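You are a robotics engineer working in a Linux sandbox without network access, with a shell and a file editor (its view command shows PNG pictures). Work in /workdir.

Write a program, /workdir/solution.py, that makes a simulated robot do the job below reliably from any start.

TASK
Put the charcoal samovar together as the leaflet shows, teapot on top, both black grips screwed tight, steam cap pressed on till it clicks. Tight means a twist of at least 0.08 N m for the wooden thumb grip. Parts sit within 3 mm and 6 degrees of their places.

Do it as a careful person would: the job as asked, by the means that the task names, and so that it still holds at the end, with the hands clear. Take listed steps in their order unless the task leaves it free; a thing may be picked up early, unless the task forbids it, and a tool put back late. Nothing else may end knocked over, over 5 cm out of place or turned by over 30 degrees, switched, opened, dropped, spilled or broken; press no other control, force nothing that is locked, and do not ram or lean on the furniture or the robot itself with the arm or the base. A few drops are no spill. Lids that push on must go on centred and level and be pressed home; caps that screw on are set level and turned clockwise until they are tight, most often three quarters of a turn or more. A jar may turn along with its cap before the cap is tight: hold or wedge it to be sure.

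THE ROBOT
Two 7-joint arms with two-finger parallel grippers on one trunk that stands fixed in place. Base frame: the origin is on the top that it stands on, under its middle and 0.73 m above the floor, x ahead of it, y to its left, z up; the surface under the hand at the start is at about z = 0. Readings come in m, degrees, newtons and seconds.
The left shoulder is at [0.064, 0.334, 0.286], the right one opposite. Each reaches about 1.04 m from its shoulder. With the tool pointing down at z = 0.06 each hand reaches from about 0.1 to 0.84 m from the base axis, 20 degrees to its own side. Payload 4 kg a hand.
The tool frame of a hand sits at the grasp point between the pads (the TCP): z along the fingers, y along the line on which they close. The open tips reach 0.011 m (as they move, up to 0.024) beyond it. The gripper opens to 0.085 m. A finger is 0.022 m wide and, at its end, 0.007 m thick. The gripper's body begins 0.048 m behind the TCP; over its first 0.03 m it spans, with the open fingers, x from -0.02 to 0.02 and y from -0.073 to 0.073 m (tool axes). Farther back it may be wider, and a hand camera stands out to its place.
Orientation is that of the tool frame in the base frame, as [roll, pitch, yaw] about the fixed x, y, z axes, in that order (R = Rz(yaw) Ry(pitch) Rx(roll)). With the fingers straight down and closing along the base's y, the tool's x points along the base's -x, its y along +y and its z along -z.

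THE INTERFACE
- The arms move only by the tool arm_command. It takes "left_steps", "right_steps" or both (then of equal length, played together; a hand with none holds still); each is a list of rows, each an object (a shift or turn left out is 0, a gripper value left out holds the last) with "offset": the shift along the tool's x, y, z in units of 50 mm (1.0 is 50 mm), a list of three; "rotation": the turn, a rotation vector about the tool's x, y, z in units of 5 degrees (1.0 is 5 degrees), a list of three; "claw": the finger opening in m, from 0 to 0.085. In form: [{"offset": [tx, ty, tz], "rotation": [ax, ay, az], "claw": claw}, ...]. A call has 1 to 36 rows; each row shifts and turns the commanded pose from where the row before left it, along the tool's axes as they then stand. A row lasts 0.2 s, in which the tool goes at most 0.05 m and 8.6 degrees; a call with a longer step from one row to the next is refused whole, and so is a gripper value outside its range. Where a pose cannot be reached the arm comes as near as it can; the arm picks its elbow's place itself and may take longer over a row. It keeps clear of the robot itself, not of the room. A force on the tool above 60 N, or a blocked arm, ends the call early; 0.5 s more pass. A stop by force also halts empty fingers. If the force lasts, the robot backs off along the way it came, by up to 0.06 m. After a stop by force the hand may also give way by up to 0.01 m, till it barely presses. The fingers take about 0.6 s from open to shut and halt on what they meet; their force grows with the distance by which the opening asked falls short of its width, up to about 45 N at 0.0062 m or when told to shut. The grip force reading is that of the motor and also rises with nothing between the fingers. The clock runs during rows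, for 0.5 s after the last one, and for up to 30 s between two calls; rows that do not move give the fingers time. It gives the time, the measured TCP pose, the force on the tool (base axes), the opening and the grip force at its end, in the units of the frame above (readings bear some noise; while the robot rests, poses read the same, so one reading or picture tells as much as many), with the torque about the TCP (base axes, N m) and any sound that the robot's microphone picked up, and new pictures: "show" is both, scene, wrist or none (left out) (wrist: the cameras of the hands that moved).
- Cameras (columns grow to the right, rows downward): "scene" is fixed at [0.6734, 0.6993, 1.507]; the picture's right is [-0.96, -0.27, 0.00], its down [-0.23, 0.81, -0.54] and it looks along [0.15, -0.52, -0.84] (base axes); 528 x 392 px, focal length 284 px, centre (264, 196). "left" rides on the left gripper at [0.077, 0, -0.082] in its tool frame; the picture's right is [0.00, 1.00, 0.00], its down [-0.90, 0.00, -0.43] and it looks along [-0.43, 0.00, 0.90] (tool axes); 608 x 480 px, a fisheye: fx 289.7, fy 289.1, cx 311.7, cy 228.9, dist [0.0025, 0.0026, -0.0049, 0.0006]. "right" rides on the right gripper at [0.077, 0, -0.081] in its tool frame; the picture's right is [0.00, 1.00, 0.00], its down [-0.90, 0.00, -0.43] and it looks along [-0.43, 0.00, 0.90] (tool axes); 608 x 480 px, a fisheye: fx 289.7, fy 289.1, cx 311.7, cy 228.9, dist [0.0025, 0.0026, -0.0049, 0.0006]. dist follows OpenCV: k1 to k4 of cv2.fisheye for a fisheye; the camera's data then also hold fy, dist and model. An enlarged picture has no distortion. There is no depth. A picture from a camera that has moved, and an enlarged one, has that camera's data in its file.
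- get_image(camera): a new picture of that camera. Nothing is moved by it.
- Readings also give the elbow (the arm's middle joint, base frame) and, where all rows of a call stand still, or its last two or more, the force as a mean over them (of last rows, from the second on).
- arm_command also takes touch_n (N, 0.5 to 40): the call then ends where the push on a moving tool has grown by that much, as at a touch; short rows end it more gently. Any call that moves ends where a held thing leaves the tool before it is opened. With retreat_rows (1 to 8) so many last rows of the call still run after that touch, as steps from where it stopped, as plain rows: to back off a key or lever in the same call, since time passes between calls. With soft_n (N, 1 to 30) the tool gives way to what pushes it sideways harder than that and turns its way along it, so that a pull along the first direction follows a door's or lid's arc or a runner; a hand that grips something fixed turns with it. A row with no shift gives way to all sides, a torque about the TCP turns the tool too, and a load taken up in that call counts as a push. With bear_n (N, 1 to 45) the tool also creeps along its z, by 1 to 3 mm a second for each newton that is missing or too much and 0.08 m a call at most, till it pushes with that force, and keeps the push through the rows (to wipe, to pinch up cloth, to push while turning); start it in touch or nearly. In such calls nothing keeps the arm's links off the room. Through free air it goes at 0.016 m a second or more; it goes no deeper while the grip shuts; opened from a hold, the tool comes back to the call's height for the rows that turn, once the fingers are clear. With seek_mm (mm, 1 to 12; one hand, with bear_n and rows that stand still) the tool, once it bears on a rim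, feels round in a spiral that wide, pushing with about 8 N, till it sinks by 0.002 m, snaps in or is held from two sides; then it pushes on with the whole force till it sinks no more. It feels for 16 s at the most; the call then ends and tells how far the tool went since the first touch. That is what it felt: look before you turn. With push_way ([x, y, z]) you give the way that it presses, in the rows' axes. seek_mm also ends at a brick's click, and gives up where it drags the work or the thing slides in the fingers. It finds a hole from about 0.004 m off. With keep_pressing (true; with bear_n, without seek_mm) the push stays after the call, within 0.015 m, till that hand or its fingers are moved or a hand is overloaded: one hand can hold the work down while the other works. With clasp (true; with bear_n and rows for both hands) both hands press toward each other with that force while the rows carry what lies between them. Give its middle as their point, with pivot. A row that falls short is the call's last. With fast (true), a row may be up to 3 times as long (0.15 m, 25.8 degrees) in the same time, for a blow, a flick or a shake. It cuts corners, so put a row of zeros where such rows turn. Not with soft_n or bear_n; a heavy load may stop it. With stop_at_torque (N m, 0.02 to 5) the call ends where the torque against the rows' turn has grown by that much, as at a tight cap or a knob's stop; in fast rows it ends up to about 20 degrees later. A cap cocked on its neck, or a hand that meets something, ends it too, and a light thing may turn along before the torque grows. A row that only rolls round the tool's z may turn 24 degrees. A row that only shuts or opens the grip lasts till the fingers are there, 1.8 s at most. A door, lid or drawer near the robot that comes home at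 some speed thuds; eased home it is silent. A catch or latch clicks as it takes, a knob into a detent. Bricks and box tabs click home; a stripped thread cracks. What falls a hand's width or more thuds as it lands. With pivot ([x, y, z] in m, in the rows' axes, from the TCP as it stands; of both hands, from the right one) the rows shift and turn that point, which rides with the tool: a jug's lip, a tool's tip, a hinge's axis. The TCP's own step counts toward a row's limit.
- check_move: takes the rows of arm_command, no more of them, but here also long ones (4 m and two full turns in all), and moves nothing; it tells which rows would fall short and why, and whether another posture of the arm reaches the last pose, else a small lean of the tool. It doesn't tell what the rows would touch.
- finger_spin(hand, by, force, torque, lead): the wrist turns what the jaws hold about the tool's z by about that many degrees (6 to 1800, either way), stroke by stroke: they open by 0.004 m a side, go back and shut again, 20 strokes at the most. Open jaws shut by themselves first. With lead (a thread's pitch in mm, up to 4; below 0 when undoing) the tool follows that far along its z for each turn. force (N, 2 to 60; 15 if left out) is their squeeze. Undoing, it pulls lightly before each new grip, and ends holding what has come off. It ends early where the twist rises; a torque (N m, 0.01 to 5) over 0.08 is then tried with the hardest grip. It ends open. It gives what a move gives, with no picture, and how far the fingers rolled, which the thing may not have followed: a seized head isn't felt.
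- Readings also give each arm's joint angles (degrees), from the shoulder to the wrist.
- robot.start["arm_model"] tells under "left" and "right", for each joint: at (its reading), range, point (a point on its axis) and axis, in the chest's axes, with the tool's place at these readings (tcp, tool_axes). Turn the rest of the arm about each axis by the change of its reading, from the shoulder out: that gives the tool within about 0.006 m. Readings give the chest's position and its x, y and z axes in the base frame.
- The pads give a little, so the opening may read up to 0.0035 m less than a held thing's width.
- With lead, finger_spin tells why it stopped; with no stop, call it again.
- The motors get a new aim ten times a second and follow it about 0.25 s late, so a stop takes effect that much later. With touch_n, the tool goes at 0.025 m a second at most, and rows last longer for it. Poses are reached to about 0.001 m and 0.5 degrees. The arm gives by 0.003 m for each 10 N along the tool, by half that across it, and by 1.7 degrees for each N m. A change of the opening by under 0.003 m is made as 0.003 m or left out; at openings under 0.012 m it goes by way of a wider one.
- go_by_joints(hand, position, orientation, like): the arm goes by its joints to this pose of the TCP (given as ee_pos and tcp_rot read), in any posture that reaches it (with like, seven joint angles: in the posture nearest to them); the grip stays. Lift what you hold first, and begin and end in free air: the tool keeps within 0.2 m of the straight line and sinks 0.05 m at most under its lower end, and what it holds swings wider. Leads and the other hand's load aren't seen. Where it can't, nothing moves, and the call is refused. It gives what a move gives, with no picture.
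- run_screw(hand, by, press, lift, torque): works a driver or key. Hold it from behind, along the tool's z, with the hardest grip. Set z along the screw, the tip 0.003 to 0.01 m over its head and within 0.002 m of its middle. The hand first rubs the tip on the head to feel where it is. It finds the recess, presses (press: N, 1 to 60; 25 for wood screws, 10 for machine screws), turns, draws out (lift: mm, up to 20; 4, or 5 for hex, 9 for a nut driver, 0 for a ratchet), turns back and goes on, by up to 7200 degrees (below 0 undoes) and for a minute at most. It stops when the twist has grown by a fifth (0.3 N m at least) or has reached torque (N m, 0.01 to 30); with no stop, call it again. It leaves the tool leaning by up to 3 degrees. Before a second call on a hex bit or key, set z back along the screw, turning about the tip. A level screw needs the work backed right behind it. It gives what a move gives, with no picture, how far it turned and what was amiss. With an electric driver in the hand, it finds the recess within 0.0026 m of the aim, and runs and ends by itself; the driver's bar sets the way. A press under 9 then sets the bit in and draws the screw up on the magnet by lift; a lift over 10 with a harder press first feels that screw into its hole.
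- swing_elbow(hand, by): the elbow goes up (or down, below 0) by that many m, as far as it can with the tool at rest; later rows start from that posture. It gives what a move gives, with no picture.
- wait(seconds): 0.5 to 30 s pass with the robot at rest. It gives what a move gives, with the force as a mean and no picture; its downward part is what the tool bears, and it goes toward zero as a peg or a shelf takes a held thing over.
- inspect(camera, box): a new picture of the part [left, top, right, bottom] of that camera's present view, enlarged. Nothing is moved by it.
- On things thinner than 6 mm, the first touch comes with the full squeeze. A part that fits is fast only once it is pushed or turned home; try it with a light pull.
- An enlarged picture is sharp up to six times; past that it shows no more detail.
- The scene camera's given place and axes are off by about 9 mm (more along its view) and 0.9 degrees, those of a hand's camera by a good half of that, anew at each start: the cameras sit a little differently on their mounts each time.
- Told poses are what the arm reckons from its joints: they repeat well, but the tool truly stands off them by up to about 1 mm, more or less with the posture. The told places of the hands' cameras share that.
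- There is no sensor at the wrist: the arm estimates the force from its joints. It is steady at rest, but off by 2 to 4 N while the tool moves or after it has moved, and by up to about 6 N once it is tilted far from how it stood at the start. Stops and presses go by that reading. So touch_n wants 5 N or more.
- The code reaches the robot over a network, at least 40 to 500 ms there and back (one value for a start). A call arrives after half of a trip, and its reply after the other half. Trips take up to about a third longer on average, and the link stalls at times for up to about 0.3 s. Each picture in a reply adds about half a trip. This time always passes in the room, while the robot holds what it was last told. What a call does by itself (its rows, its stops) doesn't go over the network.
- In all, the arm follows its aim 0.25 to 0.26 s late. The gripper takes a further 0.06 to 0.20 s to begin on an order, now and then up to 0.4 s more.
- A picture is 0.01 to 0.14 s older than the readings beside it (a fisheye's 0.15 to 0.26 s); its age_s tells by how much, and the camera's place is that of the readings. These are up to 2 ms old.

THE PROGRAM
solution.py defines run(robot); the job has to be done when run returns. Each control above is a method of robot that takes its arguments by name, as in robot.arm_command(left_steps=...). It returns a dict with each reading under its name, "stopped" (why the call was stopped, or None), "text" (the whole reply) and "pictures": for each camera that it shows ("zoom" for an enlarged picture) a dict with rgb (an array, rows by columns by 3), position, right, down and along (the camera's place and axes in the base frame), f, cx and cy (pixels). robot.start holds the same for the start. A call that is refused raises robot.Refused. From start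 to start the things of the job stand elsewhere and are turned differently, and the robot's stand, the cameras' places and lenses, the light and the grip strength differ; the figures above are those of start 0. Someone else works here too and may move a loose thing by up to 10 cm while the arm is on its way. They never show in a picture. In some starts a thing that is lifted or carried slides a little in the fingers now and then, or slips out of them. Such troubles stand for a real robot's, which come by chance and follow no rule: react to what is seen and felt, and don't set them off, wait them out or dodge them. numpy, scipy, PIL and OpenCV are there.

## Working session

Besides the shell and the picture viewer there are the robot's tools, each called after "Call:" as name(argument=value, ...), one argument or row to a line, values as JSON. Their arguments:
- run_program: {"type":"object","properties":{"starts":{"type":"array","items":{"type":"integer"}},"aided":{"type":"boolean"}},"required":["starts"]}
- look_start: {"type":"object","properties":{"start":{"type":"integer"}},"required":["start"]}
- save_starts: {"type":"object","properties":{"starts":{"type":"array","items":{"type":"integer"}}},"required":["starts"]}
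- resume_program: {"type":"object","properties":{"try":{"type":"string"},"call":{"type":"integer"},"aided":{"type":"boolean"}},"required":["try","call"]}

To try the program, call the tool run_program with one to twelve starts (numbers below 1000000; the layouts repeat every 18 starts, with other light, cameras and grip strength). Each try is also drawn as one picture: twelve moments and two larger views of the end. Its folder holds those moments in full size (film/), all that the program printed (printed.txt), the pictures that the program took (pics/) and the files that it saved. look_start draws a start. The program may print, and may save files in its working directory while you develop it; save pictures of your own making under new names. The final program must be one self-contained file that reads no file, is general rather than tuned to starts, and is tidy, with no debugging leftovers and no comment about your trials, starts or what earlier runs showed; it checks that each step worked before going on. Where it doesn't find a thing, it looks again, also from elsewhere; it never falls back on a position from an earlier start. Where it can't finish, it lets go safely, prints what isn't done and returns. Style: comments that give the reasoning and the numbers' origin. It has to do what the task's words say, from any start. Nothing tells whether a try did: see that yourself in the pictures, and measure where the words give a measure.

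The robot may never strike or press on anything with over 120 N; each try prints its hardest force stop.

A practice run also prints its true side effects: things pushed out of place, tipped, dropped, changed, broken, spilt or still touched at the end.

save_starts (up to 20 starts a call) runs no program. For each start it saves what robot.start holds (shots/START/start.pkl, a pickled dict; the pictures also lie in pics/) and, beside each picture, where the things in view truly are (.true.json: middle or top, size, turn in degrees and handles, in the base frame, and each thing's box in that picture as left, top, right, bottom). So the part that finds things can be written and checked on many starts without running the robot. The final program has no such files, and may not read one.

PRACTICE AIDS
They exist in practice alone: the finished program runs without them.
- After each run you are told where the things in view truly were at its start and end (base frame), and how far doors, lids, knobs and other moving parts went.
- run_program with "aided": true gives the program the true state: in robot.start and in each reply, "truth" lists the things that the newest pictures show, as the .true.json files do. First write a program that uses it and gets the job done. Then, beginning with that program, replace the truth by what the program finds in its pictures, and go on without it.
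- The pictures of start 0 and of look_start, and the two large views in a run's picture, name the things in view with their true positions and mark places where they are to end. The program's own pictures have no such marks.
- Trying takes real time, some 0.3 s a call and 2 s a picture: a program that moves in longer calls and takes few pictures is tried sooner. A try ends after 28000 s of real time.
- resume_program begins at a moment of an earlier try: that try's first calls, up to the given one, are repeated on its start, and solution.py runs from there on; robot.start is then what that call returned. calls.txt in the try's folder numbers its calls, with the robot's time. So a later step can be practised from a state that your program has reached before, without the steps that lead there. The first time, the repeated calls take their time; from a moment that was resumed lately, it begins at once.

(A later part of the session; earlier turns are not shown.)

```bash
cd /workdir && cat dev/src/50_arm.py dev/src/60_scene.py
```

```text
# ---------------------------------------------------------------- one arm

UPPER_ARM, FOREARM, WRIST = 0.4209, 0.3144, 0.3096  # from the joints' places in robot.start["arm_model"]


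def lean_of(tools):
    return angle_between(tools[..., :3, 2], -Z)


def lean_and_yaw(poses):
    """Splits tool poses into the swing from straight down (a rotation vector) and the heading of x before it."""
    x, z = poses[..., :3, 0], poses[..., :3, 2]
    return (unit(np.cross(-Z, z)) * angle_between(-Z, z)[..., None],
            heading(x + x[..., 2:] / (1.0001 - z[..., 2:]) * (z - Z)))


def tool_pose(position, yaw, lean=np.zeros(3)):
    return shift(position) @ turn(lean) @ standing((0, 0, 0), yaw + np.pi) @ DOWN


class Arm:
    def __init__(self, robot, side):
        self.robot, self.side = robot, side
        start = robot.start
        chest = frame(np.transpose(start["chest axes"]), start["chest position"])
        self.shoulder = carry(chest, start["arm_model"][side]["point"][1])
        self.lens = start["pictures"][side]
        self.fix = np.eye(4)  # the camera's true place in its told axes
        self.load = self.held = None  # the part in the fingers, and its pose in the tool's axes
        self.clicked = False
        # Home lies beside the work and above the leaflet, with every joint far from its end.
        outward = np.sign(self.shoulder[1]) * 25 * DEG
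        self.home = tool_pose(self.shoulder + 0.42 * level(outward) + 0.085 * Z, outward)
        self.note(start)

    def note(self, reply):
        """Takes in a reply. Returns whether it ended at the touch or the twist that was asked for."""
        self.reply, self.opening = reply, reply[self.side + "_opening"]
        axes = Rotation.from_euler("xyz", reply[self.side + "_tcp_rot"], degrees=True).as_matrix()
        self.pose = frame(axes, reply[self.side + "_ee_pos"])
        self.clicked |= any(sound in str(reply.get("heard")) for sound in ("snap", "click"))
        if reply["stopped"] and "asked" not in reply["stopped"]:
            raise Trouble(f"the {self.side} arm was stopped ({reply['stopped']})")
        return bool(reply["stopped"])

    def forearm(self, poses):
        """With the elbow up: the wrist's place as seen from the shoulder, and the direction from the elbow to it."""
        wrist = poses[..., :3, 3] - WRIST * poses[..., :3, 2] - self.shoulder
        span = np.linalg.norm(wrist, axis=-1, keepdims=True)
        pitch = np.arcsin(wrist[..., 2:] / span) - np.arccos(
            np.clip((span ** 2 + FOREARM ** 2 - UPPER_ARM ** 2) / (2 * span * FOREARM), -1, 1))
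        return wrist, np.cos(pitch) * level(heading(wrist)) + np.sin(pitch) * Z

    def posture(self, poses):
        """The span from shoulder to wrist, the wrist's bearing and bend, and the tool's roll."""
        wrist, along = self.forearm(poses)
        return (np.linalg.norm(wrist, axis=-1), heading(wrist), angle_between(along, poses[..., :3, 2]),
                wrap(lean_and_yaw(poses)[1] - heading(wrist)))

    def forearm_points(self, poses):
        """Points along the forearm's lower half. It is 45 mm in radius; 15 more allow for the elbow's own choice."""
        wrist, along = self.forearm(poses)
        side = unit(np.cross(Z, wrist))
        grid = [(-back, 0.06 * np.cos(t), 0.06 * np.sin(t)) for back in np.arange(-0.03, FOREARM, 0.04)
                for t in np.linspace(0, np.pi, 5)]
        return (self.shoulder + wrist)[..., None, :] + grid @ np.stack([along, side, np.cross(side, along)], -2)

    def bulk(self, poses):
        """Points on the hand, its load and the forearm, for each of the tool's poses."""
        points = hand_points(self.opening, 14)
        if self.load:
            points = np.concatenate([points, carry(self.held, self.load.shape.cloud)])
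        return np.concatenate([carry(poses, points), self.forearm_points(poses)], -2)

    def strain(self, poses):
        """How near tool poses come to the joints' ends: 0 at ease, about 1 at a limit, infinite beyond it."""
        span, _, bend, roll = self.posture(poses)
        # The elbow's range gives spans of 0.25 to 0.735 m; the wrist bends by 117 and rolls by 175 degrees.
        room = np.array([(span - 0.26) / 0.05, (0.725 - span) / 0.04, (115 * DEG - bend) / (12 * DEG),
                         (165 * DEG - np.abs(roll)) / (80 * DEG)])
        return np.where((room > 0).all(0), (np.maximum(1 - room, 0) ** 2).sum(0), np.inf)

    def rows(self, poses):
        steps = inverse(np.array([self.pose, *poses[:-1]])) @ poses
        return [{"offset": list(offset / 0.05), "rotation": list(vector / (5 * DEG))}
                for offset, vector in zip(steps[:, :3, 3], rotation_vector(steps))]

    def command(self, rows, **options):
        return self.note(self.robot.arm_command(**{self.side + "_steps": rows}, **options))

    def can_follow(self, poses):
        return "fall short" not in self.robot.check_move(**{self.side + "_steps": self.rows(poses)})["text"]

    def curve(self, goal, count, first=np.zeros(3), second=np.zeros(3)):
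        """Poses from here to goal along a cubic curve, whose two control points are pulled off the straight line."""
        u = np.linspace(0, 1, count)[:, None]
        ends = np.array([self.pose, goal])
        (here, there), (leans, yaws), (_, bearings, _, rolls) = ends[:, :3, 3], lean_and_yaw(ends), self.posture(ends)
        position = here + u * (there - here) + 3 * u * (1 - u) * ((1 - u) * first + u * second)
        # Going by the wrist's roll, not by the shorter way round, keeps the last joint off its end.
        sweep = wrap(yaws[1] - yaws[0])
        if abs(sweep) > 20 * DEG:
            sweep = rolls[1] - rolls[0] + wrap(bearings[1] - bearings[0])
        return tool_pose(position, yaws[0] + u[:, 0] * sweep, leans[0] + u * (leans[1] - leans[0]))

    def follow(self, path, pace=0.04, **options):
        """Runs along a dense path, at most pace (m) and 7.5 degrees to a row. Returns whether a touch ended it."""
        steps = inverse(path[:-1]) @ path[1:]
        effort = np.cumsum([0, *np.maximum(np.linalg.norm(steps[:, :3, 3], axis=1) / pace,
                                           np.linalg.norm(rotation_vector(steps), axis=1) / (7.5 * DEG))])
        ends = np.linspace(0, effort[-1], int(effort[-1] / 31) + 2)
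        for begin, end in zip(ends, ends[1:]):
            # Two slower rows ease each end of a call, and two that stand still let the arm settle.
            count = int(end - begin) + 3
            speed = np.minimum(np.minimum(np.arange(1, count + 1), np.arange(count, 0, -1)), 3)
            marks = np.searchsorted(effort, begin + (end - begin) * np.cumsum(speed) / speed.sum() - 1e-9)
            if self.command(self.rows(path[marks]) + [{}] * 2, **options):
                return True
        return False

    def slide(self, goal, pace=0.02, **options):
        """Goes straight to goal."""
        return self.follow(self.curve(goal, 1000), pace, **options)

    def sink(self, tool, high, low, pace, force):
        """Goes to high over tool and on down to low, or to a touch. It is one call, as each adds 0.3 mm of error."""
        path = np.concatenate([self.curve(raised(tool, high), 200), raised(tool, np.linspace(high, low, 800))])
        return self.follow(path, pace, touch_n=force)

    def roll(self, angle):
        """Rolls about the tool's z, at most 22 degrees to a row."""
        count = int(abs(angle) / (22 * DEG)) + 1
        self.command([{"rotation": [0, 0, angle / count / (5 * DEG)]}] * count + [{}])

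    def fingers(self, opening):
        self.command([{"claw": float(min(opening, OPEN))}])

    def unwind(self):
        """Goes home by the joints, into the posture with the elbow up and the wrist's roll in mid range."""
        angles = Rotation.from_matrix(self.home[:3, :3]).as_euler("xyz", degrees=True)
        self.note(self.robot.go_by_joints(hand=self.side, position=list(self.home[:3, 3]), orientation=list(angles),
                                          like=[-25, 15, 0, 80, 0, 85, 0]))

    def view(self, picture):
        view = View(picture, self.fix)
        hide_hand(view, self.opening)
        # The camera's told place is steadier than the tool's reading.
        self.pose = view.told @ inverse(MOUNT)
        return view

    def glance(self):
        return self.view(self.robot.get_image(camera=self.side)["pictures"][self.side])

    def look(self, point, radius):
        """An enlarged picture of the ball of that radius round point."""
        x, y, z = carry(inverse(self.pose @ MOUNT @ self.fix), point)
        # The fisheye maps angles off its axis evenly to pixels; a box under 102 px would show no more detail.
        middle = [self.lens["cx"], self.lens["cy"]] + self.lens["f"] * np.arctan2(np.hypot(x, y), z) * unit([x, y])
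        half = np.clip(1.08 * self.lens["f"] * np.arctan2(radius, np.linalg.norm([x, y, z])), 51, 220)
        middle = np.clip(middle, half, np.array(self.lens["rgb"].shape[1::-1]) - half)
        box = [int(v) for v in (*(middle - half), *(middle + half))]
        return self.view(self.robot.inspect(camera=self.side, box=box)["pictures"]["zoom"])


# ---------------------------------------------------------------- the table, and ways across it

class Scene:
    """What is known to stand where, and how an arm gets about among it."""

    def __init__(self, robot):
        self.robot, self.random = robot, np.random.default_rng(0)
        self.arms = [Arm(robot, "left"), Arm(robot, "right")]
        self.body, self.parts = samovar_set()
        self.cover, self.grips, self.cap = self.parts[1], self.parts[2:4], self.parts[4]
        self.board, self.peg, self.leaflet = furnishings()
        # The robot's own feet: one under each shoulder, and its mast at the origin.
        self.posts = [Thing("post", Shape([rod((0, 0, 0), (0, 0, 340), 52)]), shift(place * (1, 1, 0)))
                      for place in (np.zeros(3), *(arm.shoulder for arm in self.arms))]

    def things(self, *but):
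        """All that stands somewhere known, apart from the board."""
        loads = [arm.load for arm in self.arms]
        return [thing for thing in (self.body, *self.parts, self.peg, self.leaflet, *self.posts)
                if thing.pose is not None and thing not in (*but, *loads)]

    def move(self, thing, pose):
        """Notes a new pose of a thing, and takes what is mounted on it along."""
        for part in self.parts:
            if part.mounted and part.host is thing:
                self.move(part, pose @ inverse(thing.pose) @ part.pose)
        thing.pose = pose

    def with_fittings(self, thing):
        """A thing and the parts that are mounted on it, as one."""
        members = [thing] + [part for part in self.parts if part.mounted and part.host is thing]
        pieces = [(profile, inverse(thing.pose) @ member.pose @ pose)
                  for member in members for profile, pose in member.shape.edged]
        whole = Thing(thing.name, Shape(pieces, thing.shape.tubes), thing.pose)
        whole.members = members
        return whole

    def gap(self, points, things):
        """The least distance of each group of points (last two axes) from the things, up to FAR."""
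        flat = points.reshape(-1, 3)
        gap, low, high = np.full(len(flat), FAR), flat.min(0), flat.max(0)
        for thing in things:
            if np.linalg.norm(thing.middle - np.clip(thing.middle, low, high)) < thing.shape.radius + FAR:
                gap = np.minimum(gap, thing.shape.distance(carry(inverse(thing.pose), flat)))
        return gap.reshape(points.shape[:-1]).min(-1)

    def ground(self, points, margin=2 * MM):
        """The height of the table or the board under points; the board counts as margin wider."""
        if self.leaflet.pose is None:  # until the tallest thing has been found, it may stand anywhere
            return np.full(points.shape[:-1], self.leaflet.shape.high[2])
        return BOARD_TOP * (np.abs(carry(inverse(self.board.pose), points)[..., :2]) < BOARD_HALF + margin).all(-1)

    def height(self, points):
        """The least height of each group of points over the ground."""
        return (points[..., 2] - self.ground(points)).min(-1)

    def route(self, arm, goal):
        """Clear curves to goal, as the pulls on their control points, the shortest first."""
        random = np.random.default_rng(0)
        across = (goal[:3, 3] - arm.pose[:3, 3]) * (1, 1, 0) / 3
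        choices = []
        for size in np.linspace(0, 1, 160):
            # Most curves rise first and come down last; some also bow sideways, round what is too tall to cross.
            bow = size * random.normal(0, 0.14, 3) * (1, 1, 0)
            pulls = [bow + size * (random.normal(0, 0.04, 3) + random.uniform(0, 0.45) * Z)
                     + random.uniform(0, min(1, 4 * size)) * sign * across for sign in (-1, 1)]
            path = arm.curve(goal, 40, *pulls)
            run = np.cumsum([0, *np.linalg.norm(np.diff(path[:, :3, 3], axis=0), axis=1)])
            strain = arm.strain(path[2:])
            if np.isfinite(strain).all():
                choices.append((run[-1] + 0.05 * strain.mean(), pulls, path, run))
        for _, pulls, path, run in sorted(choices, key=lambda choice: choice[0]):
            points = arm.bulk(path)
            gap = np.minimum(self.gap(points, self.things()), self.height(points))
            # A way keeps 25 mm off everything, except where its ends are nearer than that.
            needed = np.minimum(np.minimum(gap[0] + 0.25 * run, gap[-1] + 0.25 * (run[-1] - run)) - 2 * MM, 25 * MM)
            if (gap >= needed).all():
                yield pulls

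    def travel(self, arm, goal, onward=()):
        """Takes the hand to goal by a clear way, if it can go on from there through the poses onward."""
        for other in self.arms:
            if other is not arm and np.linalg.norm(other.pose[:3, 3] - other.home[:3, 3]) > 0.03:
                self.go_home(other)
        for pulls in itertools.islice(self.route(arm, goal), 4):
            if arm.can_follow(np.array([*arm.curve(goal, 21, *pulls)[1:], *onward])):
                arm.follow(arm.curve(goal, 1500, *pulls))
                return True
        return False

    def step_back(self):
        """Takes both hands from their start, level and over everything, to near home, and sets the joints in order."""
        for arm in self.arms:
            arm.follow(arm.curve(frame(arm.pose[:3, :3], arm.home[:3, 3] * (1, 0.8, 1)), 500))
            arm.unwind()

    def go_home(self, arm):
        if not self.travel(arm, arm.home):
            raise Trouble(f"the {arm.side} arm finds no way home")

    def reach(self, arm, goal, onward=()):
        """Like travel, but where no way leads there from here, it tries again from home with the joints unwound."""
        if self.travel(arm, goal, onward):
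            return True
        self.go_home(arm)
        if not arm.load:
            arm.unwind()
        return self.travel(arm, goal, onward)

    def vantage(self, point, distance, radius=0.02, arms=None, unlike=()):
        """Takes a camera to where it sees a ball round point from about that distance; returns its arm.

        It looks as nearly straight down as is easy, and at least 25 degrees otherwise than the views in unlike.
        """
        random, count, choices = self.random, 1500, []
        for arm in arms or self.arms:
            slant = random.uniform(0, 50 * DEG, count)
            back = np.sin(slant)[:, None] * level(random.uniform(0, 2 * np.pi, count)) + np.outer(np.cos(slant), Z)
            eyes = point + back * distance * random.uniform(0.9, 1.3, (count, 1))
            lean = random.normal(0, 12 * DEG, (count, 3)) * (1, 1, 0) + 0.5 * np.cross(-Z, -back)
            tools = tool_pose(eyes, heading(point - arm.shoulder) + random.uniform(-2.4, 2.4, count), lean)
            tools = tools @ shift(-MOUNT[:3, 3])
            # The picture is free from about 20 degrees outward of the fingers' line to 30 inward, where they show.
            x, y, z = np.einsum("nij,ni->jn", tools[:, :3, :3], -back)
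            spare = np.minimum(25 * DEG - np.abs(np.arctan2(x, z) + 5 * DEG), 40 * DEG - np.abs(np.arctan2(y, z)))
            good = (spare > min(radius / distance, 18 * DEG)) & (self.height(carry(tools, [0.03 * Z])) > 0.015)
            for view in unlike:
                good &= angle_between(back, view.camera[:3, 3] - point) > 25 * DEG
            tools, eyes = tools[good], eyes[good]
            cost = (arm.strain(tools) + (slant[good] / (35 * DEG)) ** 2 + (lean_of(tools) / (50 * DEG)) ** 2
                    + 4 * np.linalg.norm(eyes - point, axis=1) + 1.5 * apart(tools[:, :3, 3], arm.pose[:3, 3])
                    + 0.2 * np.linalg.norm(rotation_vector(inverse(arm.pose) @ tools), axis=1))
            choices += [(c, arm, tool, eye) for c, tool, eye in zip(cost, tools, eyes) if np.isfinite(c)]
        others = [thing for thing in self.things() if np.linalg.norm(thing.middle - point) > 0.01]
        choices = sorted(choices, key=lambda choice: choice[0])[:150]
        for k, (cost, arm, tool, eye) in enumerate(choices):
            sight = self.gap(np.linspace(point + 0.04 * unit(eye - point), eye, 25), others)
            choices[k] = (cost + 60 * max(min(radius, FAR) - sight, 0), arm, tool)
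        clear = ((arm, tool) for _, arm, tool in sorted(choices, key=lambda choice: choice[0])
                 if self.gap(arm.bulk(tool), self.things()) > 20 * MM)
        for arm, tool in itertools.islice(clear, 6):
            if self.reach(arm, tool):
                return arm
        raise Trouble("no place to look from is within reach")
```

```bash
cd /workdir && cat dev/src/65_eyes.py dev/src/67_find.py
```

```text
# ---------------------------------------------------------------- keeping track of things by sight

def spread(across, up, tilt, spin):
    """How far a thing may be off: in mm across and along its axis, in degrees of tilt and about its axis."""
    return np.array([across * MM, across * MM, up * MM, tilt * DEG, tilt * DEG, spin * DEG])


class Eyes(Scene):
    def aim(self, views, thing, pose):
        """Tells the views which things stand in the way of one that is looked for at pose."""
        middle = carry(pose, thing.shape.middle)
        placed = [(other, other.pose) for other in self.things(*thing.members)]
        placed += [(arm.load, arm.pose @ arm.held) for arm in self.arms if arm.load not in (None, thing)]
        for view in views:
            eye, view.blockers = view.camera[:3, 3], []
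            for other, at in placed:
                centre = carry(at, other.shape.middle)
                closest = eye + np.clip((centre - eye) @ (middle - eye) / np.sum((middle - eye) ** 2), 0, 1) * (middle - eye)
                if len(other.shape.bands) and np.linalg.norm(centre - closest) < other.shape.radius + thing.shape.radius:
                    view.blockers.append((other.shape, inverse(view.camera) @ at))

    def refit(self, thing, views, pose, allowed, reach=0.0, pivot=None):
        """Fits a thing near pose. With reach, its place in the last view is first searched for that far around."""
        self.aim(views, thing, pose)
        pivot = pose @ shift(thing.shape.middle[2] * Z) if pivot is None else pivot
        starts = [np.zeros(6)]
        for guess in search(thing.shape, views[-1], [pose], reach, 0.6 * MM, 1) if reach else ():
            moved = (carry(guess, thing.shape.middle) - carry(pose, thing.shape.middle)) @ pivot[:3, :3]
            starts.append(np.r_[moved, 0, 0, 0])
        return max((fit(thing.shape, views, pose, allowed, COARSE + FINE, pivot, x) for x in starts),
                   key=lambda match: match.share)

    def spun(self, thing, views, pose, most=180):
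        """The pose turned about its axis, by up to most degrees, to where the thing's details fit best."""
        core, details = thing.shape.split()
        self.aim(views, thing, pose)
        for view in views:
            view.blockers.append((core, inverse(view.camera) @ pose))
        # Steps of 2 degrees bring a detail 55 mm off the axis to within 1 mm of its place.
        guesses = pose @ standing((0, 0, 0), np.arange(-most, most, 2) * DEG)
        turns = [heading((inverse(pose) @ guess)[:3, 0])
                 for guess in search(details, views[-1], guesses, 1.2 * MM, 1.2 * MM, 12)]
        matches = [fit(details, views, pose @ turn(Z * angle), spread(0.5, 0.5, 0, 3), (4, 3, 2, 1.5, 1)) for angle in turns]
        self.aim(views, thing, pose)
        best = max(matches, key=lambda match: match.merit, default=Match(pose, 0, 0))
        return pose @ turn(Z * heading((inverse(pose) @ best.pose)[:3, 0]))

    def calibrate(self, arm):
        """Measures how the arm's camera sits on its mount, from four views of the open body."""
        body, views, seen = self.body, [], []
        top = carry(body.pose, 0.18 * Z)
        outward = heading(top - arm.shoulder)
        # Rolling the hand shows the mount's sideways error and tilt; shifting it shows the error in its roll.
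        for roll, beside in ((-100, 0.04), (-10, -0.05), (10, 0.05), (100, -0.04)):
            yaw = outward + roll * DEG
            position = top + 0.12 * Z + beside * level(yaw + np.pi / 2)
            position -= max(0, apart(position, arm.shoulder) - 0.6) * level(outward)
            if self.reach(arm, tool_pose(position, yaw)):
                view = arm.look(top - 0.02 * Z, 0.125)
                match = self.refit(body, [view], body.pose, spread(15, 15, 1.5, 3), 30 * MM)
                if match.share > 0.5:
                    views.append(view)
                    seen.append(inverse(view.camera) @ match.pose)
        if len(views) < 3:
            raise Trouble(f"the {arm.side} camera does not make out the body")

        def place(x, view):
            return inverse(view.told @ nudge(x[6:])) @ body.pose @ nudge(x[:6])

        marks = np.array([(0, 0, 200), (0, 70, 165), (70, -40, 165), (-70, -40, 165)]) * MM
        allowed = np.r_[spread(20, 0, 0, 5), spread(8, 12, 1, 1)]
        x = allowed * least_squares(lambda u: np.r_[u, np.ravel([
            carry(place(allowed * u, view), marks) - carry(pose, marks) for view, pose in zip(views, seen)]) / (0.3 * MM)],
            np.zeros(12)).x
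        x = solve(body.shape, views, place, allowed, FINE, x)[0]
        arm.fix, body.pose = nudge(x[6:]), body.pose @ nudge(x[:6])

    def check_standing(self, thing, views, reach):
        """Looks for a thing that stands flat at a known height. If it is still there, its pose is brought up to date."""
        whole, pose = thing, thing.pose
        if thing is self.cover:  # it can turn on the body, and its grips and cap then show that best
            whole = self.with_fittings(thing)
            pose = self.spun(whole, views, pose, 24)
        match = self.refit(whole, views, pose, spread(2, 0, 0, 0 if thing.round else 2), reach)
        if match.share > 0.42:
            self.move(thing, match.pose)
        return match.share > 0.42

    def check_body(self, arm):
        """Measures the body from where the hand is, which cancels the error of the arm's reckoning around there."""
        view = arm.look(carry(self.body.pose, 0.16 * Z), 0.135)
        return self.check_standing(self.body, [view], 10 * MM), view

    def check_load(self, arm):
        """Measures how the part lies in the fingers: the pads fix it along y, but it may slide and tip between them."""
        part = arm.load
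        view = arm.look(carry(arm.pose @ arm.held, part.shape.middle), part.shape.radius + 12 * MM)
        pose, pivot = arm.pose @ arm.held, arm.pose @ shift((tip_reach(arm.opening) - 5 * MM) * Z)
        allowed = np.r_[np.array([2, 0.5, 1]) * MM, np.array([0.3, 3, 0.5]) * DEG]
        match = self.refit(part, [view], pose, allowed, 5 * MM, pivot)
        if match.share < 0.6:
            tipped = pivot @ turn(np.outer(np.arange(-48, 49, 6) * DEG, Y)) @ inverse(pivot) @ pose
            for guess in search(part.shape, view, tipped, 12 * MM, 1 * MM, 5):
                # The search cannot tell depth, so the part is put back between the pads before it is fitted.
                guess = shift(pivot[:3, 1] * (pivot[:3, 1] @ (pose - guess)[:3, 3])) @ guess
                other = fit(part.shape, [view], guess, allowed * (2, 1, 4, 1, 2, 1), COARSE + FINE, pivot)
                if other.share > match.share + 0.05:
                    match = other
        if match.share < 0.33:
            raise Trouble("it is not seen in the fingers")
        arm.held = inverse(arm.pose) @ match.pose


# ---------------------------------------------------------------- finding things

# The ground on which parts are looked for, in the board's axes, at about the height of a part's middle.
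FIELD = np.stack(np.meshgrid(np.arange(-0.56, 0.56, CELL), np.arange(-0.27, 0.27, CELL), [0.022]), -1)[:, :, 0]


class Finder(Eyes):
    def get_bearings(self):
        """Finds the body, measures both cameras' mounts on it, then finds the board and the leaflet."""
        seen = [(arm, arm.view(arm.lens)) for arm in self.arms]
        self.step_back()
        seen += [(arm, arm.glance()) for arm in self.arms]
        self.find_body([view for _, view in seen])
        for arm in self.arms:
            self.calibrate(arm)
            seen.append((arm, arm.glance()))
        for arm, view in seen:
            view.camera = view.told @ arm.fix
        views = [view for _, view in seen]
        self.board.pose = self.find_flat(self.board, BOARD_CORNERS, np.arange(0, 180, 5) * DEG, views)
        self.leaflet.pose = self.find_flat(self.leaflet, LEAFLET_CORNERS, np.arange(0, 360, 8) * DEG, views)

    def find_body(self, views):
        """The body is the one tall brass thing: all pictures are less pale just inside its wall than just outside."""
        body, tried, ring = self.body, [], level(np.arange(12) * 30 * DEG)

        def wall(width):
            return [np.concatenate([r * ring + h * Z for h in (0.09, 0.15)]) for r in (0.08 + width, 0.071 - width)]

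        for _ in range(4):
            pose = roughly(views, wall, [0], BOARD_TOP, tried[:-1])
            tried.append(pose[:3, 3])
            arm = self.vantage(carry(pose, 0.15 * Z), 0.26, 0.12)
            view = arm.look(carry(pose, 0.15 * Z), 0.16)
            match = max((fit(body.shape, [view], guess, spread(15, 10, 1, 5))
                         for guess in search(body.shape, view, pose @ spins(36), 0.06, 2.5 * MM, 8)),
                        key=lambda match: match.merit)
            if match.share > 0.5:
                body.pose = upright(match.pose, BOARD_TOP)
                return
            views = [*views, arm.glance()]
        raise Trouble("the body is not found")

    def find_flat(self, thing, corners, yaws, views):
        """Finds the board or the leaflet, and looks at it from elsewhere until another look changes nothing."""
        pose, near = None, []
        for _ in range(4):
            last, pose = pose, roughly(views, lambda width: border(corners * MM, width), yaws, 0)
            if last is not None and apart(carry(pose, thing.shape.middle), carry(last, thing.shape.middle)) < 0.03:
                return fit(thing.shape, views, pose, spread(10, 0, 0, 2), COARSE + FINE, pose).pose
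            near.append(self.vantage(carry(pose, thing.shape.middle), 0.42, 0.15, unlike=near).glance())
            views.append(near[-1])
        raise Trouble(f"the {thing.name} is not found")

    def proposals(self, view):
        """Which cells of the field a whole picture shows well, and the spots there that nothing known explains."""
        to_camera, ground = inverse(view.camera), carry(self.board.pose, FIELD)
        known = covered(view, [carry(to_camera @ thing.pose, cloud) for thing in self.things()
                               for cloud in thing.shape.clouds], 2)
        pixels = view.project(ground)
        shown = sample(view.free * ~known, pixels, cv2.INTER_NEAREST) > 0
        # A spot near the picture's border or the fingers is left for a view that shows the whole of it.
        whole = sample(cv2.erode(view.free, np.ones((51, 51), np.uint8)), pixels, cv2.INTER_NEAREST) > 0
        near = shown & whole & (angle_between(view.camera[:3, 3] - ground, Z) < 40 * DEG)
        return near, [(contrast, ground[tuple(cell)])
                      for contrast, cell in blobs(sample(log_colours(view.rgb, 0.7), pixels), shown) if near[tuple(cell)]]

    def find(self, wanted, around=None):
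        """Looks over the table, from around outward, until the wanted things have been found."""
        ground = carry(self.board.pose, FIELD)
        beyond = np.linalg.norm(np.maximum(np.abs(FIELD[..., :2]) - BOARD_HALF, 0), axis=2)
        likely = np.exp(-beyond / 0.04) * (1 if around is None else np.exp(-apart(ground, around) / 0.1))
        for faintest, distance in ((0.2, 0.33), (0.12, 0.27), (0.07, 0.3)):
            unseen = likely.copy()
            for _ in range(10):
                if all(thing.pose is not None for thing in wanted):
                    return
                taken = self.gap(ground[::4, ::4, None] + np.outer([0, 0.06, 0.12], Z), self.things()) < 0.02
                unseen *= ~np.kron(taken, np.ones((4, 4), bool))[:len(unseen)]
                worth = cv2.GaussianBlur(unseen, (0, 0), 0.07 / CELL) * (unseen > 0) * self.random.uniform(0.9, 1, unseen.shape)
                point = ground[np.unravel_index(worth.argmax(), worth.shape)]
                unseen[apart(ground, point) < 0.04] = 0
                arm = self.vantage(point, distance, 0.1)
                view, tried = arm.glance(), []
                near, spots = self.proposals(view)
                unseen[near] = 0
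                while any(thing.pose is None for thing in wanted):
                    spots = [spot for spot in spots if spot[0] > faintest and all(apart(spot[1], p) > 0.02 for p in tried)]
                    if not spots or len(tried) > 11:
                        break
                    tried.append(spots[0][1])
                    if self.identify(arm, tried[-1]):
                        spots = self.proposals(view)[1]

    def identify(self, arm, point):
        """Looks closely at a spot, for the two large parts first. Returns whether a missing thing was found there."""
        for large, radius in ((True, 0.13), (False, 0.07)):
            missing = [thing for thing in (*self.parts, self.peg) if thing.pose is None and thing.large == large]
            if missing:
                view = arm.look(point, radius)
                match, thing = max(((self.recognise(thing, view, point), thing) for thing in missing),
                                   key=lambda pair: pair[0].merit * pair[0].sure)
                if match.sure:
                    thing.pose = match.pose
                    return True
        return False

    def recognise(self, thing, view, point):
        """The best fit of a thing that rests on the ground and covers point: standing, upside down, or anyhow."""
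        shape, eye = thing.shape, view.camera[:3, 3]
        scale = view.f / np.linalg.norm(point - eye)
        blur = np.clip(shape.radius / 18, 1 * MM, 3 * MM)
        widths = np.geomspace(max(0.1 * shape.radius * scale, 4), 1.5, 7)
        if thing.large:
            groups = [([Z], 36, 3), (directions(80)[1:6], 12, 3)]  # these can only be picked up when nearly upright
        else:
            groups = [([Z], 36, 3), ([-Z], 12, 1), (directions(200 if thing.round else 110)[1:-1], 10, 14)]
        self.aim([view], thing, shift(point - shape.middle))
        finalists = [Match(shift(point), 0, 0)]
        for axes, count, keep in groups:
            turns = spins(1) if thing.round else spins(count)[:count // len(thing.turns)]
            ways = (np.array([swing(Z, axis) for axis in axes])[:, None] @ turns).reshape(-1, 4, 4)
            found = search(shape, view, shift(point) @ ways @ shift(-shape.middle), 0.8 * shape.radius + 6 * MM, blur, keep)
            if len(axes) == 1:
                found = [frame((swing(pose[:3, 2], axes[0]) @ pose)[:3, :3], pose[:3, 3]) for pose in found]
            rough = [self.rest_fit(thing, view, there, widths, 9) for pose in found for there in self.settled(thing, pose, eye)]
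            rough = [match for match in rough if self.covers(thing, view, match.pose, point)]
            if rough:
                pose = max(rough, key=lambda match: match.merit).pose
                match = self.rest_fit(thing, view, pose, FINE)
                if thing.large and match.share > 0.4:
                    match = self.rest_fit(thing, view, self.spun(thing, [view], match.pose), FINE)
                finalists.append(match)
        return max(finalists, key=lambda match: match.worth)

    def examine(self, arm, part):
        """Looks at a loose part from where the hand is, and brings its pose up to date or forgets it."""
        view = arm.look(part.middle, part.shape.radius + 20 * MM)
        anew = self.recognise(part, view, part.middle)
        same = self.rest_fit(part, view, part.pose)
        match = anew if anew.sure and anew.worth > 1.03 * same.worth else same
        if match.share < 0.45:
            part.forget()
            raise Trouble("it is no longer where it was")
        part.pose = nearest(match.pose @ (spins(360) if part.round else part.turns), part.pose)

    def settled(self, thing, pose, eye):
        """The pose slid along the line of sight until the thing rests on the board, or on the table beside it."""
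        ray = carry(pose, thing.shape.middle) - eye
        for height in (BOARD_TOP, 0):
            there = shift(ray * (height - carry(pose, thing.shape.cloud)[:, 2].min()) / ray[2]) @ pose
            borne = self.ground(carry(there, thing.shape.middle), 4 * MM) > 0
            points = carry(there, thing.shape.cloud)
            if borne if height else (points[:, 2] - self.ground(points, -4 * MM)).min() > -4 * MM:
                yield there

    def rest_fit(self, thing, view, pose, widths=COARSE + FINE, spacing=5):
        """Fits a thing that rests on the ground: one that stands flat has a known height and no tilt."""
        allowed = spread(4, 0.3, 0, 0 if thing.round else 8) if is_flat(pose) else spread(4, 2, 8, 8)
        match = fit(thing.shape, [view], pose, allowed, widths, shift(carry(pose, thing.shape.middle[2] * Z)), spacing=spacing)
        # Resting on the ground tells its distance better than its size in the picture does.
        for there in self.settled(thing, match.pose, view.camera[:3, 3]):
            if alike(there, match.pose, 5 * MM, 1 * DEG):
                return match._replace(pose=there)
        return match

    def covers(self, thing, view, pose, point):
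        """Whether the thing has room at pose, most of it would be in the picture, and in front of point or near it."""
        if self.gap(carry(pose, thing.shape.cloud), self.things(thing)) < -6 * MM:
            return False
        pixels = view.project(carry(pose, thing.shape.cloud))
        beside = -cv2.pointPolygonTest(cv2.convexHull(pixels.astype(np.float32)), view.project(point), True)
        return view.sees(pixels).mean() > 0.6 and beside < 8 * MM * view.f / np.linalg.norm(point - view.camera[:3, 3])
```

```bash
cd /workdir && cat dev/src/70_plan.py dev/src/80_handle.py
```

```text
# ---------------------------------------------------------------- choosing a grasp

HOVER = 60 * MM  # the hand looks from this far over its grasp: the tips then clear the tallest part by 40 mm
ABOVE = 15 * MM  # a load waits this far over the height at which it could first touch
TAKE_SPARE, LEAVE_SPARE = 14 * MM, 8 * MM  # how much wider than the part the fingers come and go
MOST_LEAN = 63 * DEG  # beyond this the wrist would touch the table
SEAT_LEAN = 39 * DEG  # up to here the camera still sees the seat, and the hand keeps clear of the samovar

Target = namedtuple("Target", "poses any_spin entry drop lean is_seat")
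Plan = namedtuple("Plan", "cost arm grasp width target")


def grasp_table(part):
    """Ways to pinch a part: tool poses in its axes, widths, costs, and families that differ only on the pad."""
    lean, across, deep = (v.ravel() for v in np.meshgrid(np.arange(-170, 181, 10), np.arange(-9, 10, 3) * MM,
                                                         np.arange(-4, 14) * MM))
    table = []
    for number, hold in enumerate(part.holds):
        width = hold.width * MM
        tip = tip_reach(width)
        line = np.outer(np.arange(hold.low + 0.25, hold.high, 0.5), Z * MM)
        aside = shift(hold.x * MM * X) @ hold.turns
        tools = (shift(line.mean(0)) @ turn(np.outer(lean * DEG, Y)) @ DOWN
                 @ shift(np.column_stack([across, 0 * deep, deep - tip])))
        x, _, z = np.moveaxis(carry(inverse(tools), line), -1, 0)
        # bite is the length (mm) of the held stretch that lies on the pad; near the pad's edge it counts less.
        bite = 0.5 * np.clip(np.minimum(PAD_HALF - np.abs(x), tip - z) / (2.5 * MM), 0, 1).sum(1)
        room = [part.shape.distance(carry(aside[0] @ tools, tip_points(width) + ahead * Z).reshape(-1, 3))
                .reshape(len(tools), -1).min(1) for ahead in (0, 1 * MM)]
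        good = (bite >= min(2.5, 0.9 * (hold.high - hold.low))) & (room[0] > 1 * MM)
        cost = (5 / np.clip(bite, 1, 10) + 0.15 * (room[1] < 1 * MM) + 12 * np.abs(across) + 8 * np.abs(deep)
                + 1.5 * number)
        for k, spin in enumerate(aside):
            table.append((spin @ tools[good], np.full(good.sum(), width), cost[good],
                          (number * 100 + k) * 1000 + lean[good]))
    return [np.concatenate(column) for column in zip(*table)]


def tools_at(target, grasps):
    """The tool's pose for each grasp (rows) as it lets go at each of the target's poses (columns)."""
    if target.any_spin:
        grasps = standing((0, 0, 0), np.pi / 2 - heading(grasps[:, :3, 1])) @ grasps
    return raised(target.poses, target.drop)[None] @ grasps[:, None]


class Planner(Finder):
    def __init__(self, robot):
        super().__init__(robot)
        self.grasps = {part: grasp_table(part) for part in self.parts}
        self.refused = []  # (arm, pose) that the arm turned out not to reach

    def awkwardness(self, arm, tools, lift):
        """The cost of tool poses that the hand has to come down to from lift above."""
        cost = (arm.strain(tools) + arm.strain(raised(tools, lift))) / 2 + (lean_of(tools) / (35 * DEG)) ** 2
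        for other, pose in self.refused:
            if other is arm:
                alike = np.abs((tools - pose) * (1, 1, 1, 8)).max((-1, -2)) < 0.35
                cost = np.where(alike, np.inf, cost)
        return cost

    def tightness(self, arm, tool, width, spare, lift, part):
        """The cost of how near the hand comes to other things on its way down to tool; infinite if it touches."""
        wide = min(width + spare, OPEN)
        points = np.concatenate([carry(tool, hand_points(width, 6)), arm.forearm_points(tool),
                                 *carry(raised(tool, np.linspace(0, lift, 4)), hand_points(wide, 6))])
        gap = self.gap(points, self.things(part))
        return np.inf if min(gap, self.height(points)) < 0.8 * MM else 4 * MM / (gap + 1 * MM)

    def placing(self, arm, part, grasp, width, target):
        """The best of the target's poses for this grasp, as its cost and the tool's pose."""
        tools = tools_at(target, grasp[None])[0]
        costs = self.awkwardness(arm, tools, target.entry + ABOVE) + np.where(lean_of(tools) > target.lean, np.inf, 0)
        if arm.load:
            costs += 0.15 * np.linalg.norm(rotation_vector(inverse(arm.pose) @ tools), axis=1)
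        best = np.inf, None
        for tried, k in enumerate(np.argsort(costs)[:24]):
            if costs[k] + 0.13 < best[0] and (arm.load or tried < 2 or best[1] is None):
                cost = costs[k] + self.tightness(arm, tools[k], width, LEAVE_SPARE, target.entry + ABOVE, part)
                best = min(best, (cost, tools[k]), key=lambda choice: choice[0])
        return best

    def plan_for(self, part, target):
        """The best arm and grasp to take the part from where it is to the target, or None."""
        grasps, widths, costs, families = self.grasps[part]
        keep = np.flatnonzero(lean_of(part.pose @ grasps) < MOST_LEAN)
        # All the target's poses are as high as its first two, and tilted like one of these.
        at_goal = tools_at(target._replace(poses=target.poses[:2]), grasps[keep])
        at_goal = at_goal[np.arange(len(keep)), lean_of(at_goal).argmin(1)]
        fine = lean_of(at_goal) <= target.lean
        keep, at_goal = keep[fine], at_goal[fine]
        costs = costs.copy()
        for width in np.unique(widths[keep]):
            these = widths[keep] == width
            corners = np.concatenate([tip_points(w)[[0, 8, 9, 10, 11, 19, 20, 21]] for w in (width, width + TAKE_SPARE)])
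            here, there = carry(part.pose @ grasps[keep[these]], corners), carry(at_goal[these], corners)
            room = np.min([self.height(here), self.height(there), self.gap(here, self.things(part))], 0)
            costs[keep[these]] += np.where(room < 1.3 * MM, np.inf, 0.6 * MM / np.maximum(room, 1 * MM))
        keep = keep[np.argsort(costs[keep])]
        keep = keep[np.unique(families[keep], return_index=True)[1]]
        choices = []
        for arm in self.arms if len(keep) else ():
            taking = costs[keep] + self.awkwardness(arm, part.pose @ grasps[keep], HOVER)
            taking += 0.3 * np.linalg.norm(arm.pose[:3, 3] - part.pose[:3, 3])
            leaving = self.awkwardness(arm, tools_at(target, grasps[keep]), target.entry + ABOVE).min(1)
            choices += [(a + b, a, arm, g) for a, b, g in zip(taking, leaving, keep) if np.isfinite(a + b)]
        plans = []
        # The costly check of the whole hand goes to the likeliest choices only, until eight have passed it.
        for least, taking, arm, g in sorted(choices, key=lambda choice: choice[0])[:200]:
            if len(plans) == 8 or any(least + 0.3 > plan.cost for plan in plans):
                break
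            tool = part.pose @ grasps[g]
            hand = np.concatenate([carry(tool, hand_points(widths[g] + 3 * MM, 6)), *carry(
                raised(tool, np.linspace(0.1, 0.7, 4) * HOVER), hand_points(widths[g] + TAKE_SPARE - 4 * MM, 6))])
            cost = taking + self.tightness(arm, tool, widths[g], TAKE_SPARE, HOVER, part)
            if np.isfinite(cost) and self.gap(hand, [part]) > 0.3 * MM:
                cost += self.placing(arm, part, grasps[g], widths[g], target)[0]
                if np.isfinite(cost):
                    plans.append(Plan(cost, arm, grasps[g], widths[g], target))
        return min(plans, key=lambda plan: plan.cost, default=None)

    def seat_target(self, part):
        """The part's seats. In a stack, the play of each part is used to lean it back toward the body's axis."""
        seats = part.seats()
        if part.host.round:
            seats = shift(np.clip((part.due() - seats[0])[:3, 3] / 2, -0.5 * MM, 0.5 * MM) * (1, 1, 0)) @ seats
        return Target(seats, part.round, part.entry, part.drop, SEAT_LEAN, True)

    def rest_target(self, part, lying=False):
        """Free places on the board from which an arm can take the part to its seat with the tool upright."""
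        grid = np.stack(np.meshgrid(np.arange(-0.4, 0.41, 0.02), np.arange(-0.11, 0.12, 0.02), [BOARD_TOP]), -1)
        spots = carry(self.board.pose, grid.reshape(-1, 3))
        ring = level(np.arange(12) * 30 * DEG)
        room = self.gap(spots[:, None] + np.concatenate([r * ring + h * Z for h in (0.015, 0.08, 0.13)
                                                         for r in (0.01, part.shape.radius + 0.02)]), self.things(part))
        seat = part.seats()[0, :3, 3] + (part.entry + 0.05) * Z
        ease = [sum(arm.strain(tool_pose(p, heading(p - arm.shoulder))) for p in (spots + 0.03 * Z, seat))
                for arm in self.arms]
        cost = np.minimum(np.min(ease, 0), 9) + 30 * MM / np.maximum(room, 0.1 * MM) + 2 * apart(spots, part.middle)
        chosen = []
        while len(chosen) < 8:
            chosen.append(spots[cost.argmin()])
            cost[apart(spots, chosen[-1]) < 0.06] += 9
        poses = (shift(np.array(chosen))[:, None] @ spins(12)).reshape(-1, 4, 4)
        if lying:
            # It will be stood up by a hand that leans over from its top end, so it has to point a way that allows that.
            tools = poses @ tool_pose(0.03 * Z, np.pi, 55 * DEG * Y)
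            ease = np.min([arm.strain(tools) + arm.strain(raised(tools, HOVER)) for arm in self.arms], 0)
            ease += 30 * (FAR - self.gap(carry(tools, hand_points(OPEN, 14)), self.things(part)))
            ways = standing((0, 0, part.shape.high[1]), np.array([0, np.pi])) @ turn(np.outer([1, -1], 90 * DEG * Y))
            poses = poses[np.argsort(ease)[:40], None] @ ways @ shift(-part.shape.middle[2] * Z)
        return Target(poses.reshape(-1, 4, 4), True, 30 * MM, 0, MOST_LEAN, False)

    def plan(self, part):
        """Straight to its seat if one grasp suits both ends; else stood on the board, or first laid on its side."""
        plan = self.plan_for(part, self.seat_target(part)) or self.plan_for(part, self.rest_target(part))
        if not plan and part.pose[2, 2] < 0.5:
            plan = self.plan_for(part, self.rest_target(part, lying=True))
        if not plan:
            raise Trouble("no grasp is within reach")
        return plan


# ---------------------------------------------------------------- taking a part and putting it down

TOUCH = 7  # N: the force reading is off by up to 4 N while the tool moves


class Handler(Planner):
    def approach(self, part):
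        """Brings a hand over the part. Returns a plan that still suits the part as it is seen from there."""
        for attempt in range(6):
            plan, planned = self.plan(part), part.pose
            tool = planned @ plan.grasp
            if not self.reach(plan.arm, raised(tool, HOVER), [tool]):
                self.refused.append((plan.arm, tool))
                continue
            self.examine(plan.arm, part)
            if alike(planned, part.pose, (3 + attempt) * MM, (5 + 2 * attempt) * DEG):
                return plan
        raise Trouble("no grasp works out")

    def take(self, part):
        """Picks the part up, and returns the plan that the grasp was chosen for."""
        plan = self.approach(part)
        arm, tool = plan.arm, part.pose @ plan.grasp
        arm.fingers(plan.width + TAKE_SPARE)
        if arm.sink(tool, HOVER - 15 * MM, 0, 5 * MM, TOUCH + 3):
            if arm.pose[2, 3] > tool[2, 3] + 3 * MM:
                self.refused.append((arm, tool))
                raise Trouble("the fingers met something on the way down")
            arm.slide(raised(arm.pose, 1.5 * MM))
        arm.fingers(0)
        # The pads give, so the opening may read up to 3.5 mm under the width.
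        if not max(plan.width - 4 * MM, 1 * MM) < arm.opening < plan.width + 2 * MM:
            raise Trouble("the fingers did not close on it")
        arm.load, arm.held = part, inverse(arm.pose) @ part.pose
        arm.slide(raised(arm.pose, HOVER), 15 * MM)
        self.check_load(arm)
        return plan

    def let_go(self, arm):
        """Opens the fingers a little, rises clear and opens them wide."""
        if arm.load:
            arm.load.pose = arm.pose @ arm.held
        arm.load = None
        arm.fingers(arm.opening + LEAVE_SPARE)
        arm.slide(raised(arm.pose, HOVER))
        arm.fingers(OPEN)

    def tool_for(self, arm, target):
        tool = self.placing(arm, arm.load, inverse(arm.held), arm.opening, target)[1]
        if tool is None:
            raise Trouble("the hand cannot bring it to its place as it is held")
        return tool

    def stop_beside(self, arm, over, mouth, radius):
        """Takes the load beside the tool pose over, to where the camera sees past it and steeply down on mouth."""
        view = View(arm.lens)
        view.told = view.camera = MOUNT
        hide_hand(view, arm.opening)
        view.free[covered(view, [carry(inverse(MOUNT) @ arm.held, cloud) for cloud in arm.load.shape.clouds], 8)] = 0
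        steps = np.arange(-0.14, 0.15, 0.02)
        offsets = np.stack(np.meshgrid(steps, steps, [0, 0.03, 0.07]), -1).reshape(-1, 3)
        stops = shift(offsets) @ over
        eyes = (stops @ MOUNT)[:, :3, 3]
        rings = mouth + np.concatenate([r * level(np.arange(12) * 30 * DEG) for r in (radius / 3, radius)])
        shown = view.sees(view.project(carry(inverse(stops), rings))).mean(1)
        cost = (5 * (1 - shown) + (angle_between(eyes - mouth, Z) / (35 * DEG)) ** 2
                + 5 * np.linalg.norm(offsets, axis=1) + arm.strain(stops))
        clear = (stops[k] for k in np.argsort(cost) if np.isfinite(cost[k])
                 and self.gap(np.linspace(mouth + 0.03 * unit(eyes[k] - mouth), eyes[k], 25), self.things()) > 8 * MM
                 and self.gap(arm.bulk(stops[k]), self.things()) > 12 * MM)
        if not any(self.reach(arm, stop, [over]) for stop in itertools.islice(clear, 3)):
            raise Trouble("no way leads to its place")

    def check_seat(self, arm):
        """Measures the load's seat with the camera that also measures the load, so that its errors cancel."""
        part = arm.load
        over = raised(self.tool_for(arm, self.seat_target(part)), part.entry + ABOVE)
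        mouth, radius = carry(part.seats()[0], part.entry * Z), part.shape.high[1] + 12 * MM
        self.stop_beside(arm, over, mouth, radius - 8 * MM)
        wide = self.check_body(arm)[1]
        mouth = carry(part.seats()[0], part.entry * Z)
        if not self.check_standing(part.host, [arm.look(mouth, radius), wide], 5 * MM):
            raise Trouble(f"the {part.host.name} is no longer where it was")

    def line_up(self, arm, target):
        """Brings the load to just over the target, and again if it has slid on the way. Returns the tool's goal."""
        for _ in range(3):
            held, tool = arm.held, self.tool_for(arm, target)
            if not self.reach(arm, raised(tool, target.entry + ABOVE), [tool]):
                self.refused.append((arm, tool))
                continue
            self.check_load(arm)
            if alike(held, arm.held, 4 * MM, 4 * DEG):
                return nearest(tools_at(target, inverse(arm.held)[None])[0], tool)
        raise Trouble("it does not get in line with its place")

    def put(self, arm, target):
        """Lowers the load until it touches. If it catches on a rim, it is lifted and tried again a little aside."""
        for offset in [np.zeros(3)] * 2 + list(0.9 * MM * level(np.arange(4) * 90 * DEG)):
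            tool = shift(offset) @ self.line_up(arm, target)
            arm.sink(tool, target.entry + 8 * MM, 0 if target.drop else -5 * MM, 2 * MM, TOUCH)
            if arm.pose[2, 3] - tool[2, 3] < (arm.load.proud + 2 * MM if target.is_seat else target.entry):
                return
            arm.slide(raised(tool, target.entry + ABOVE))
        raise Trouble("it does not go in")

    def free_hand(self, arm):
        """Leaves the hand empty, open and in free air, whatever it was doing."""
        if arm.load and arm.opening < 1 * MM:
            arm.load.pose = arm.pose @ arm.held
            arm.load.forget()
            arm.load = None
        if arm.load:
            arm.slide(raised(arm.pose, HOVER))
            targets = (self.rest_target(arm.load, lying) for lying in (False, True))
            for target in targets:
                if self.placing(arm, arm.load, inverse(arm.held), arm.opening, target)[1] is not None:
                    self.put(arm, target)
                    break
            else:
                raise Trouble("there is no place to put it down")
        if arm.opening < OPEN - 3 * MM:
            self.let_go(arm)
```

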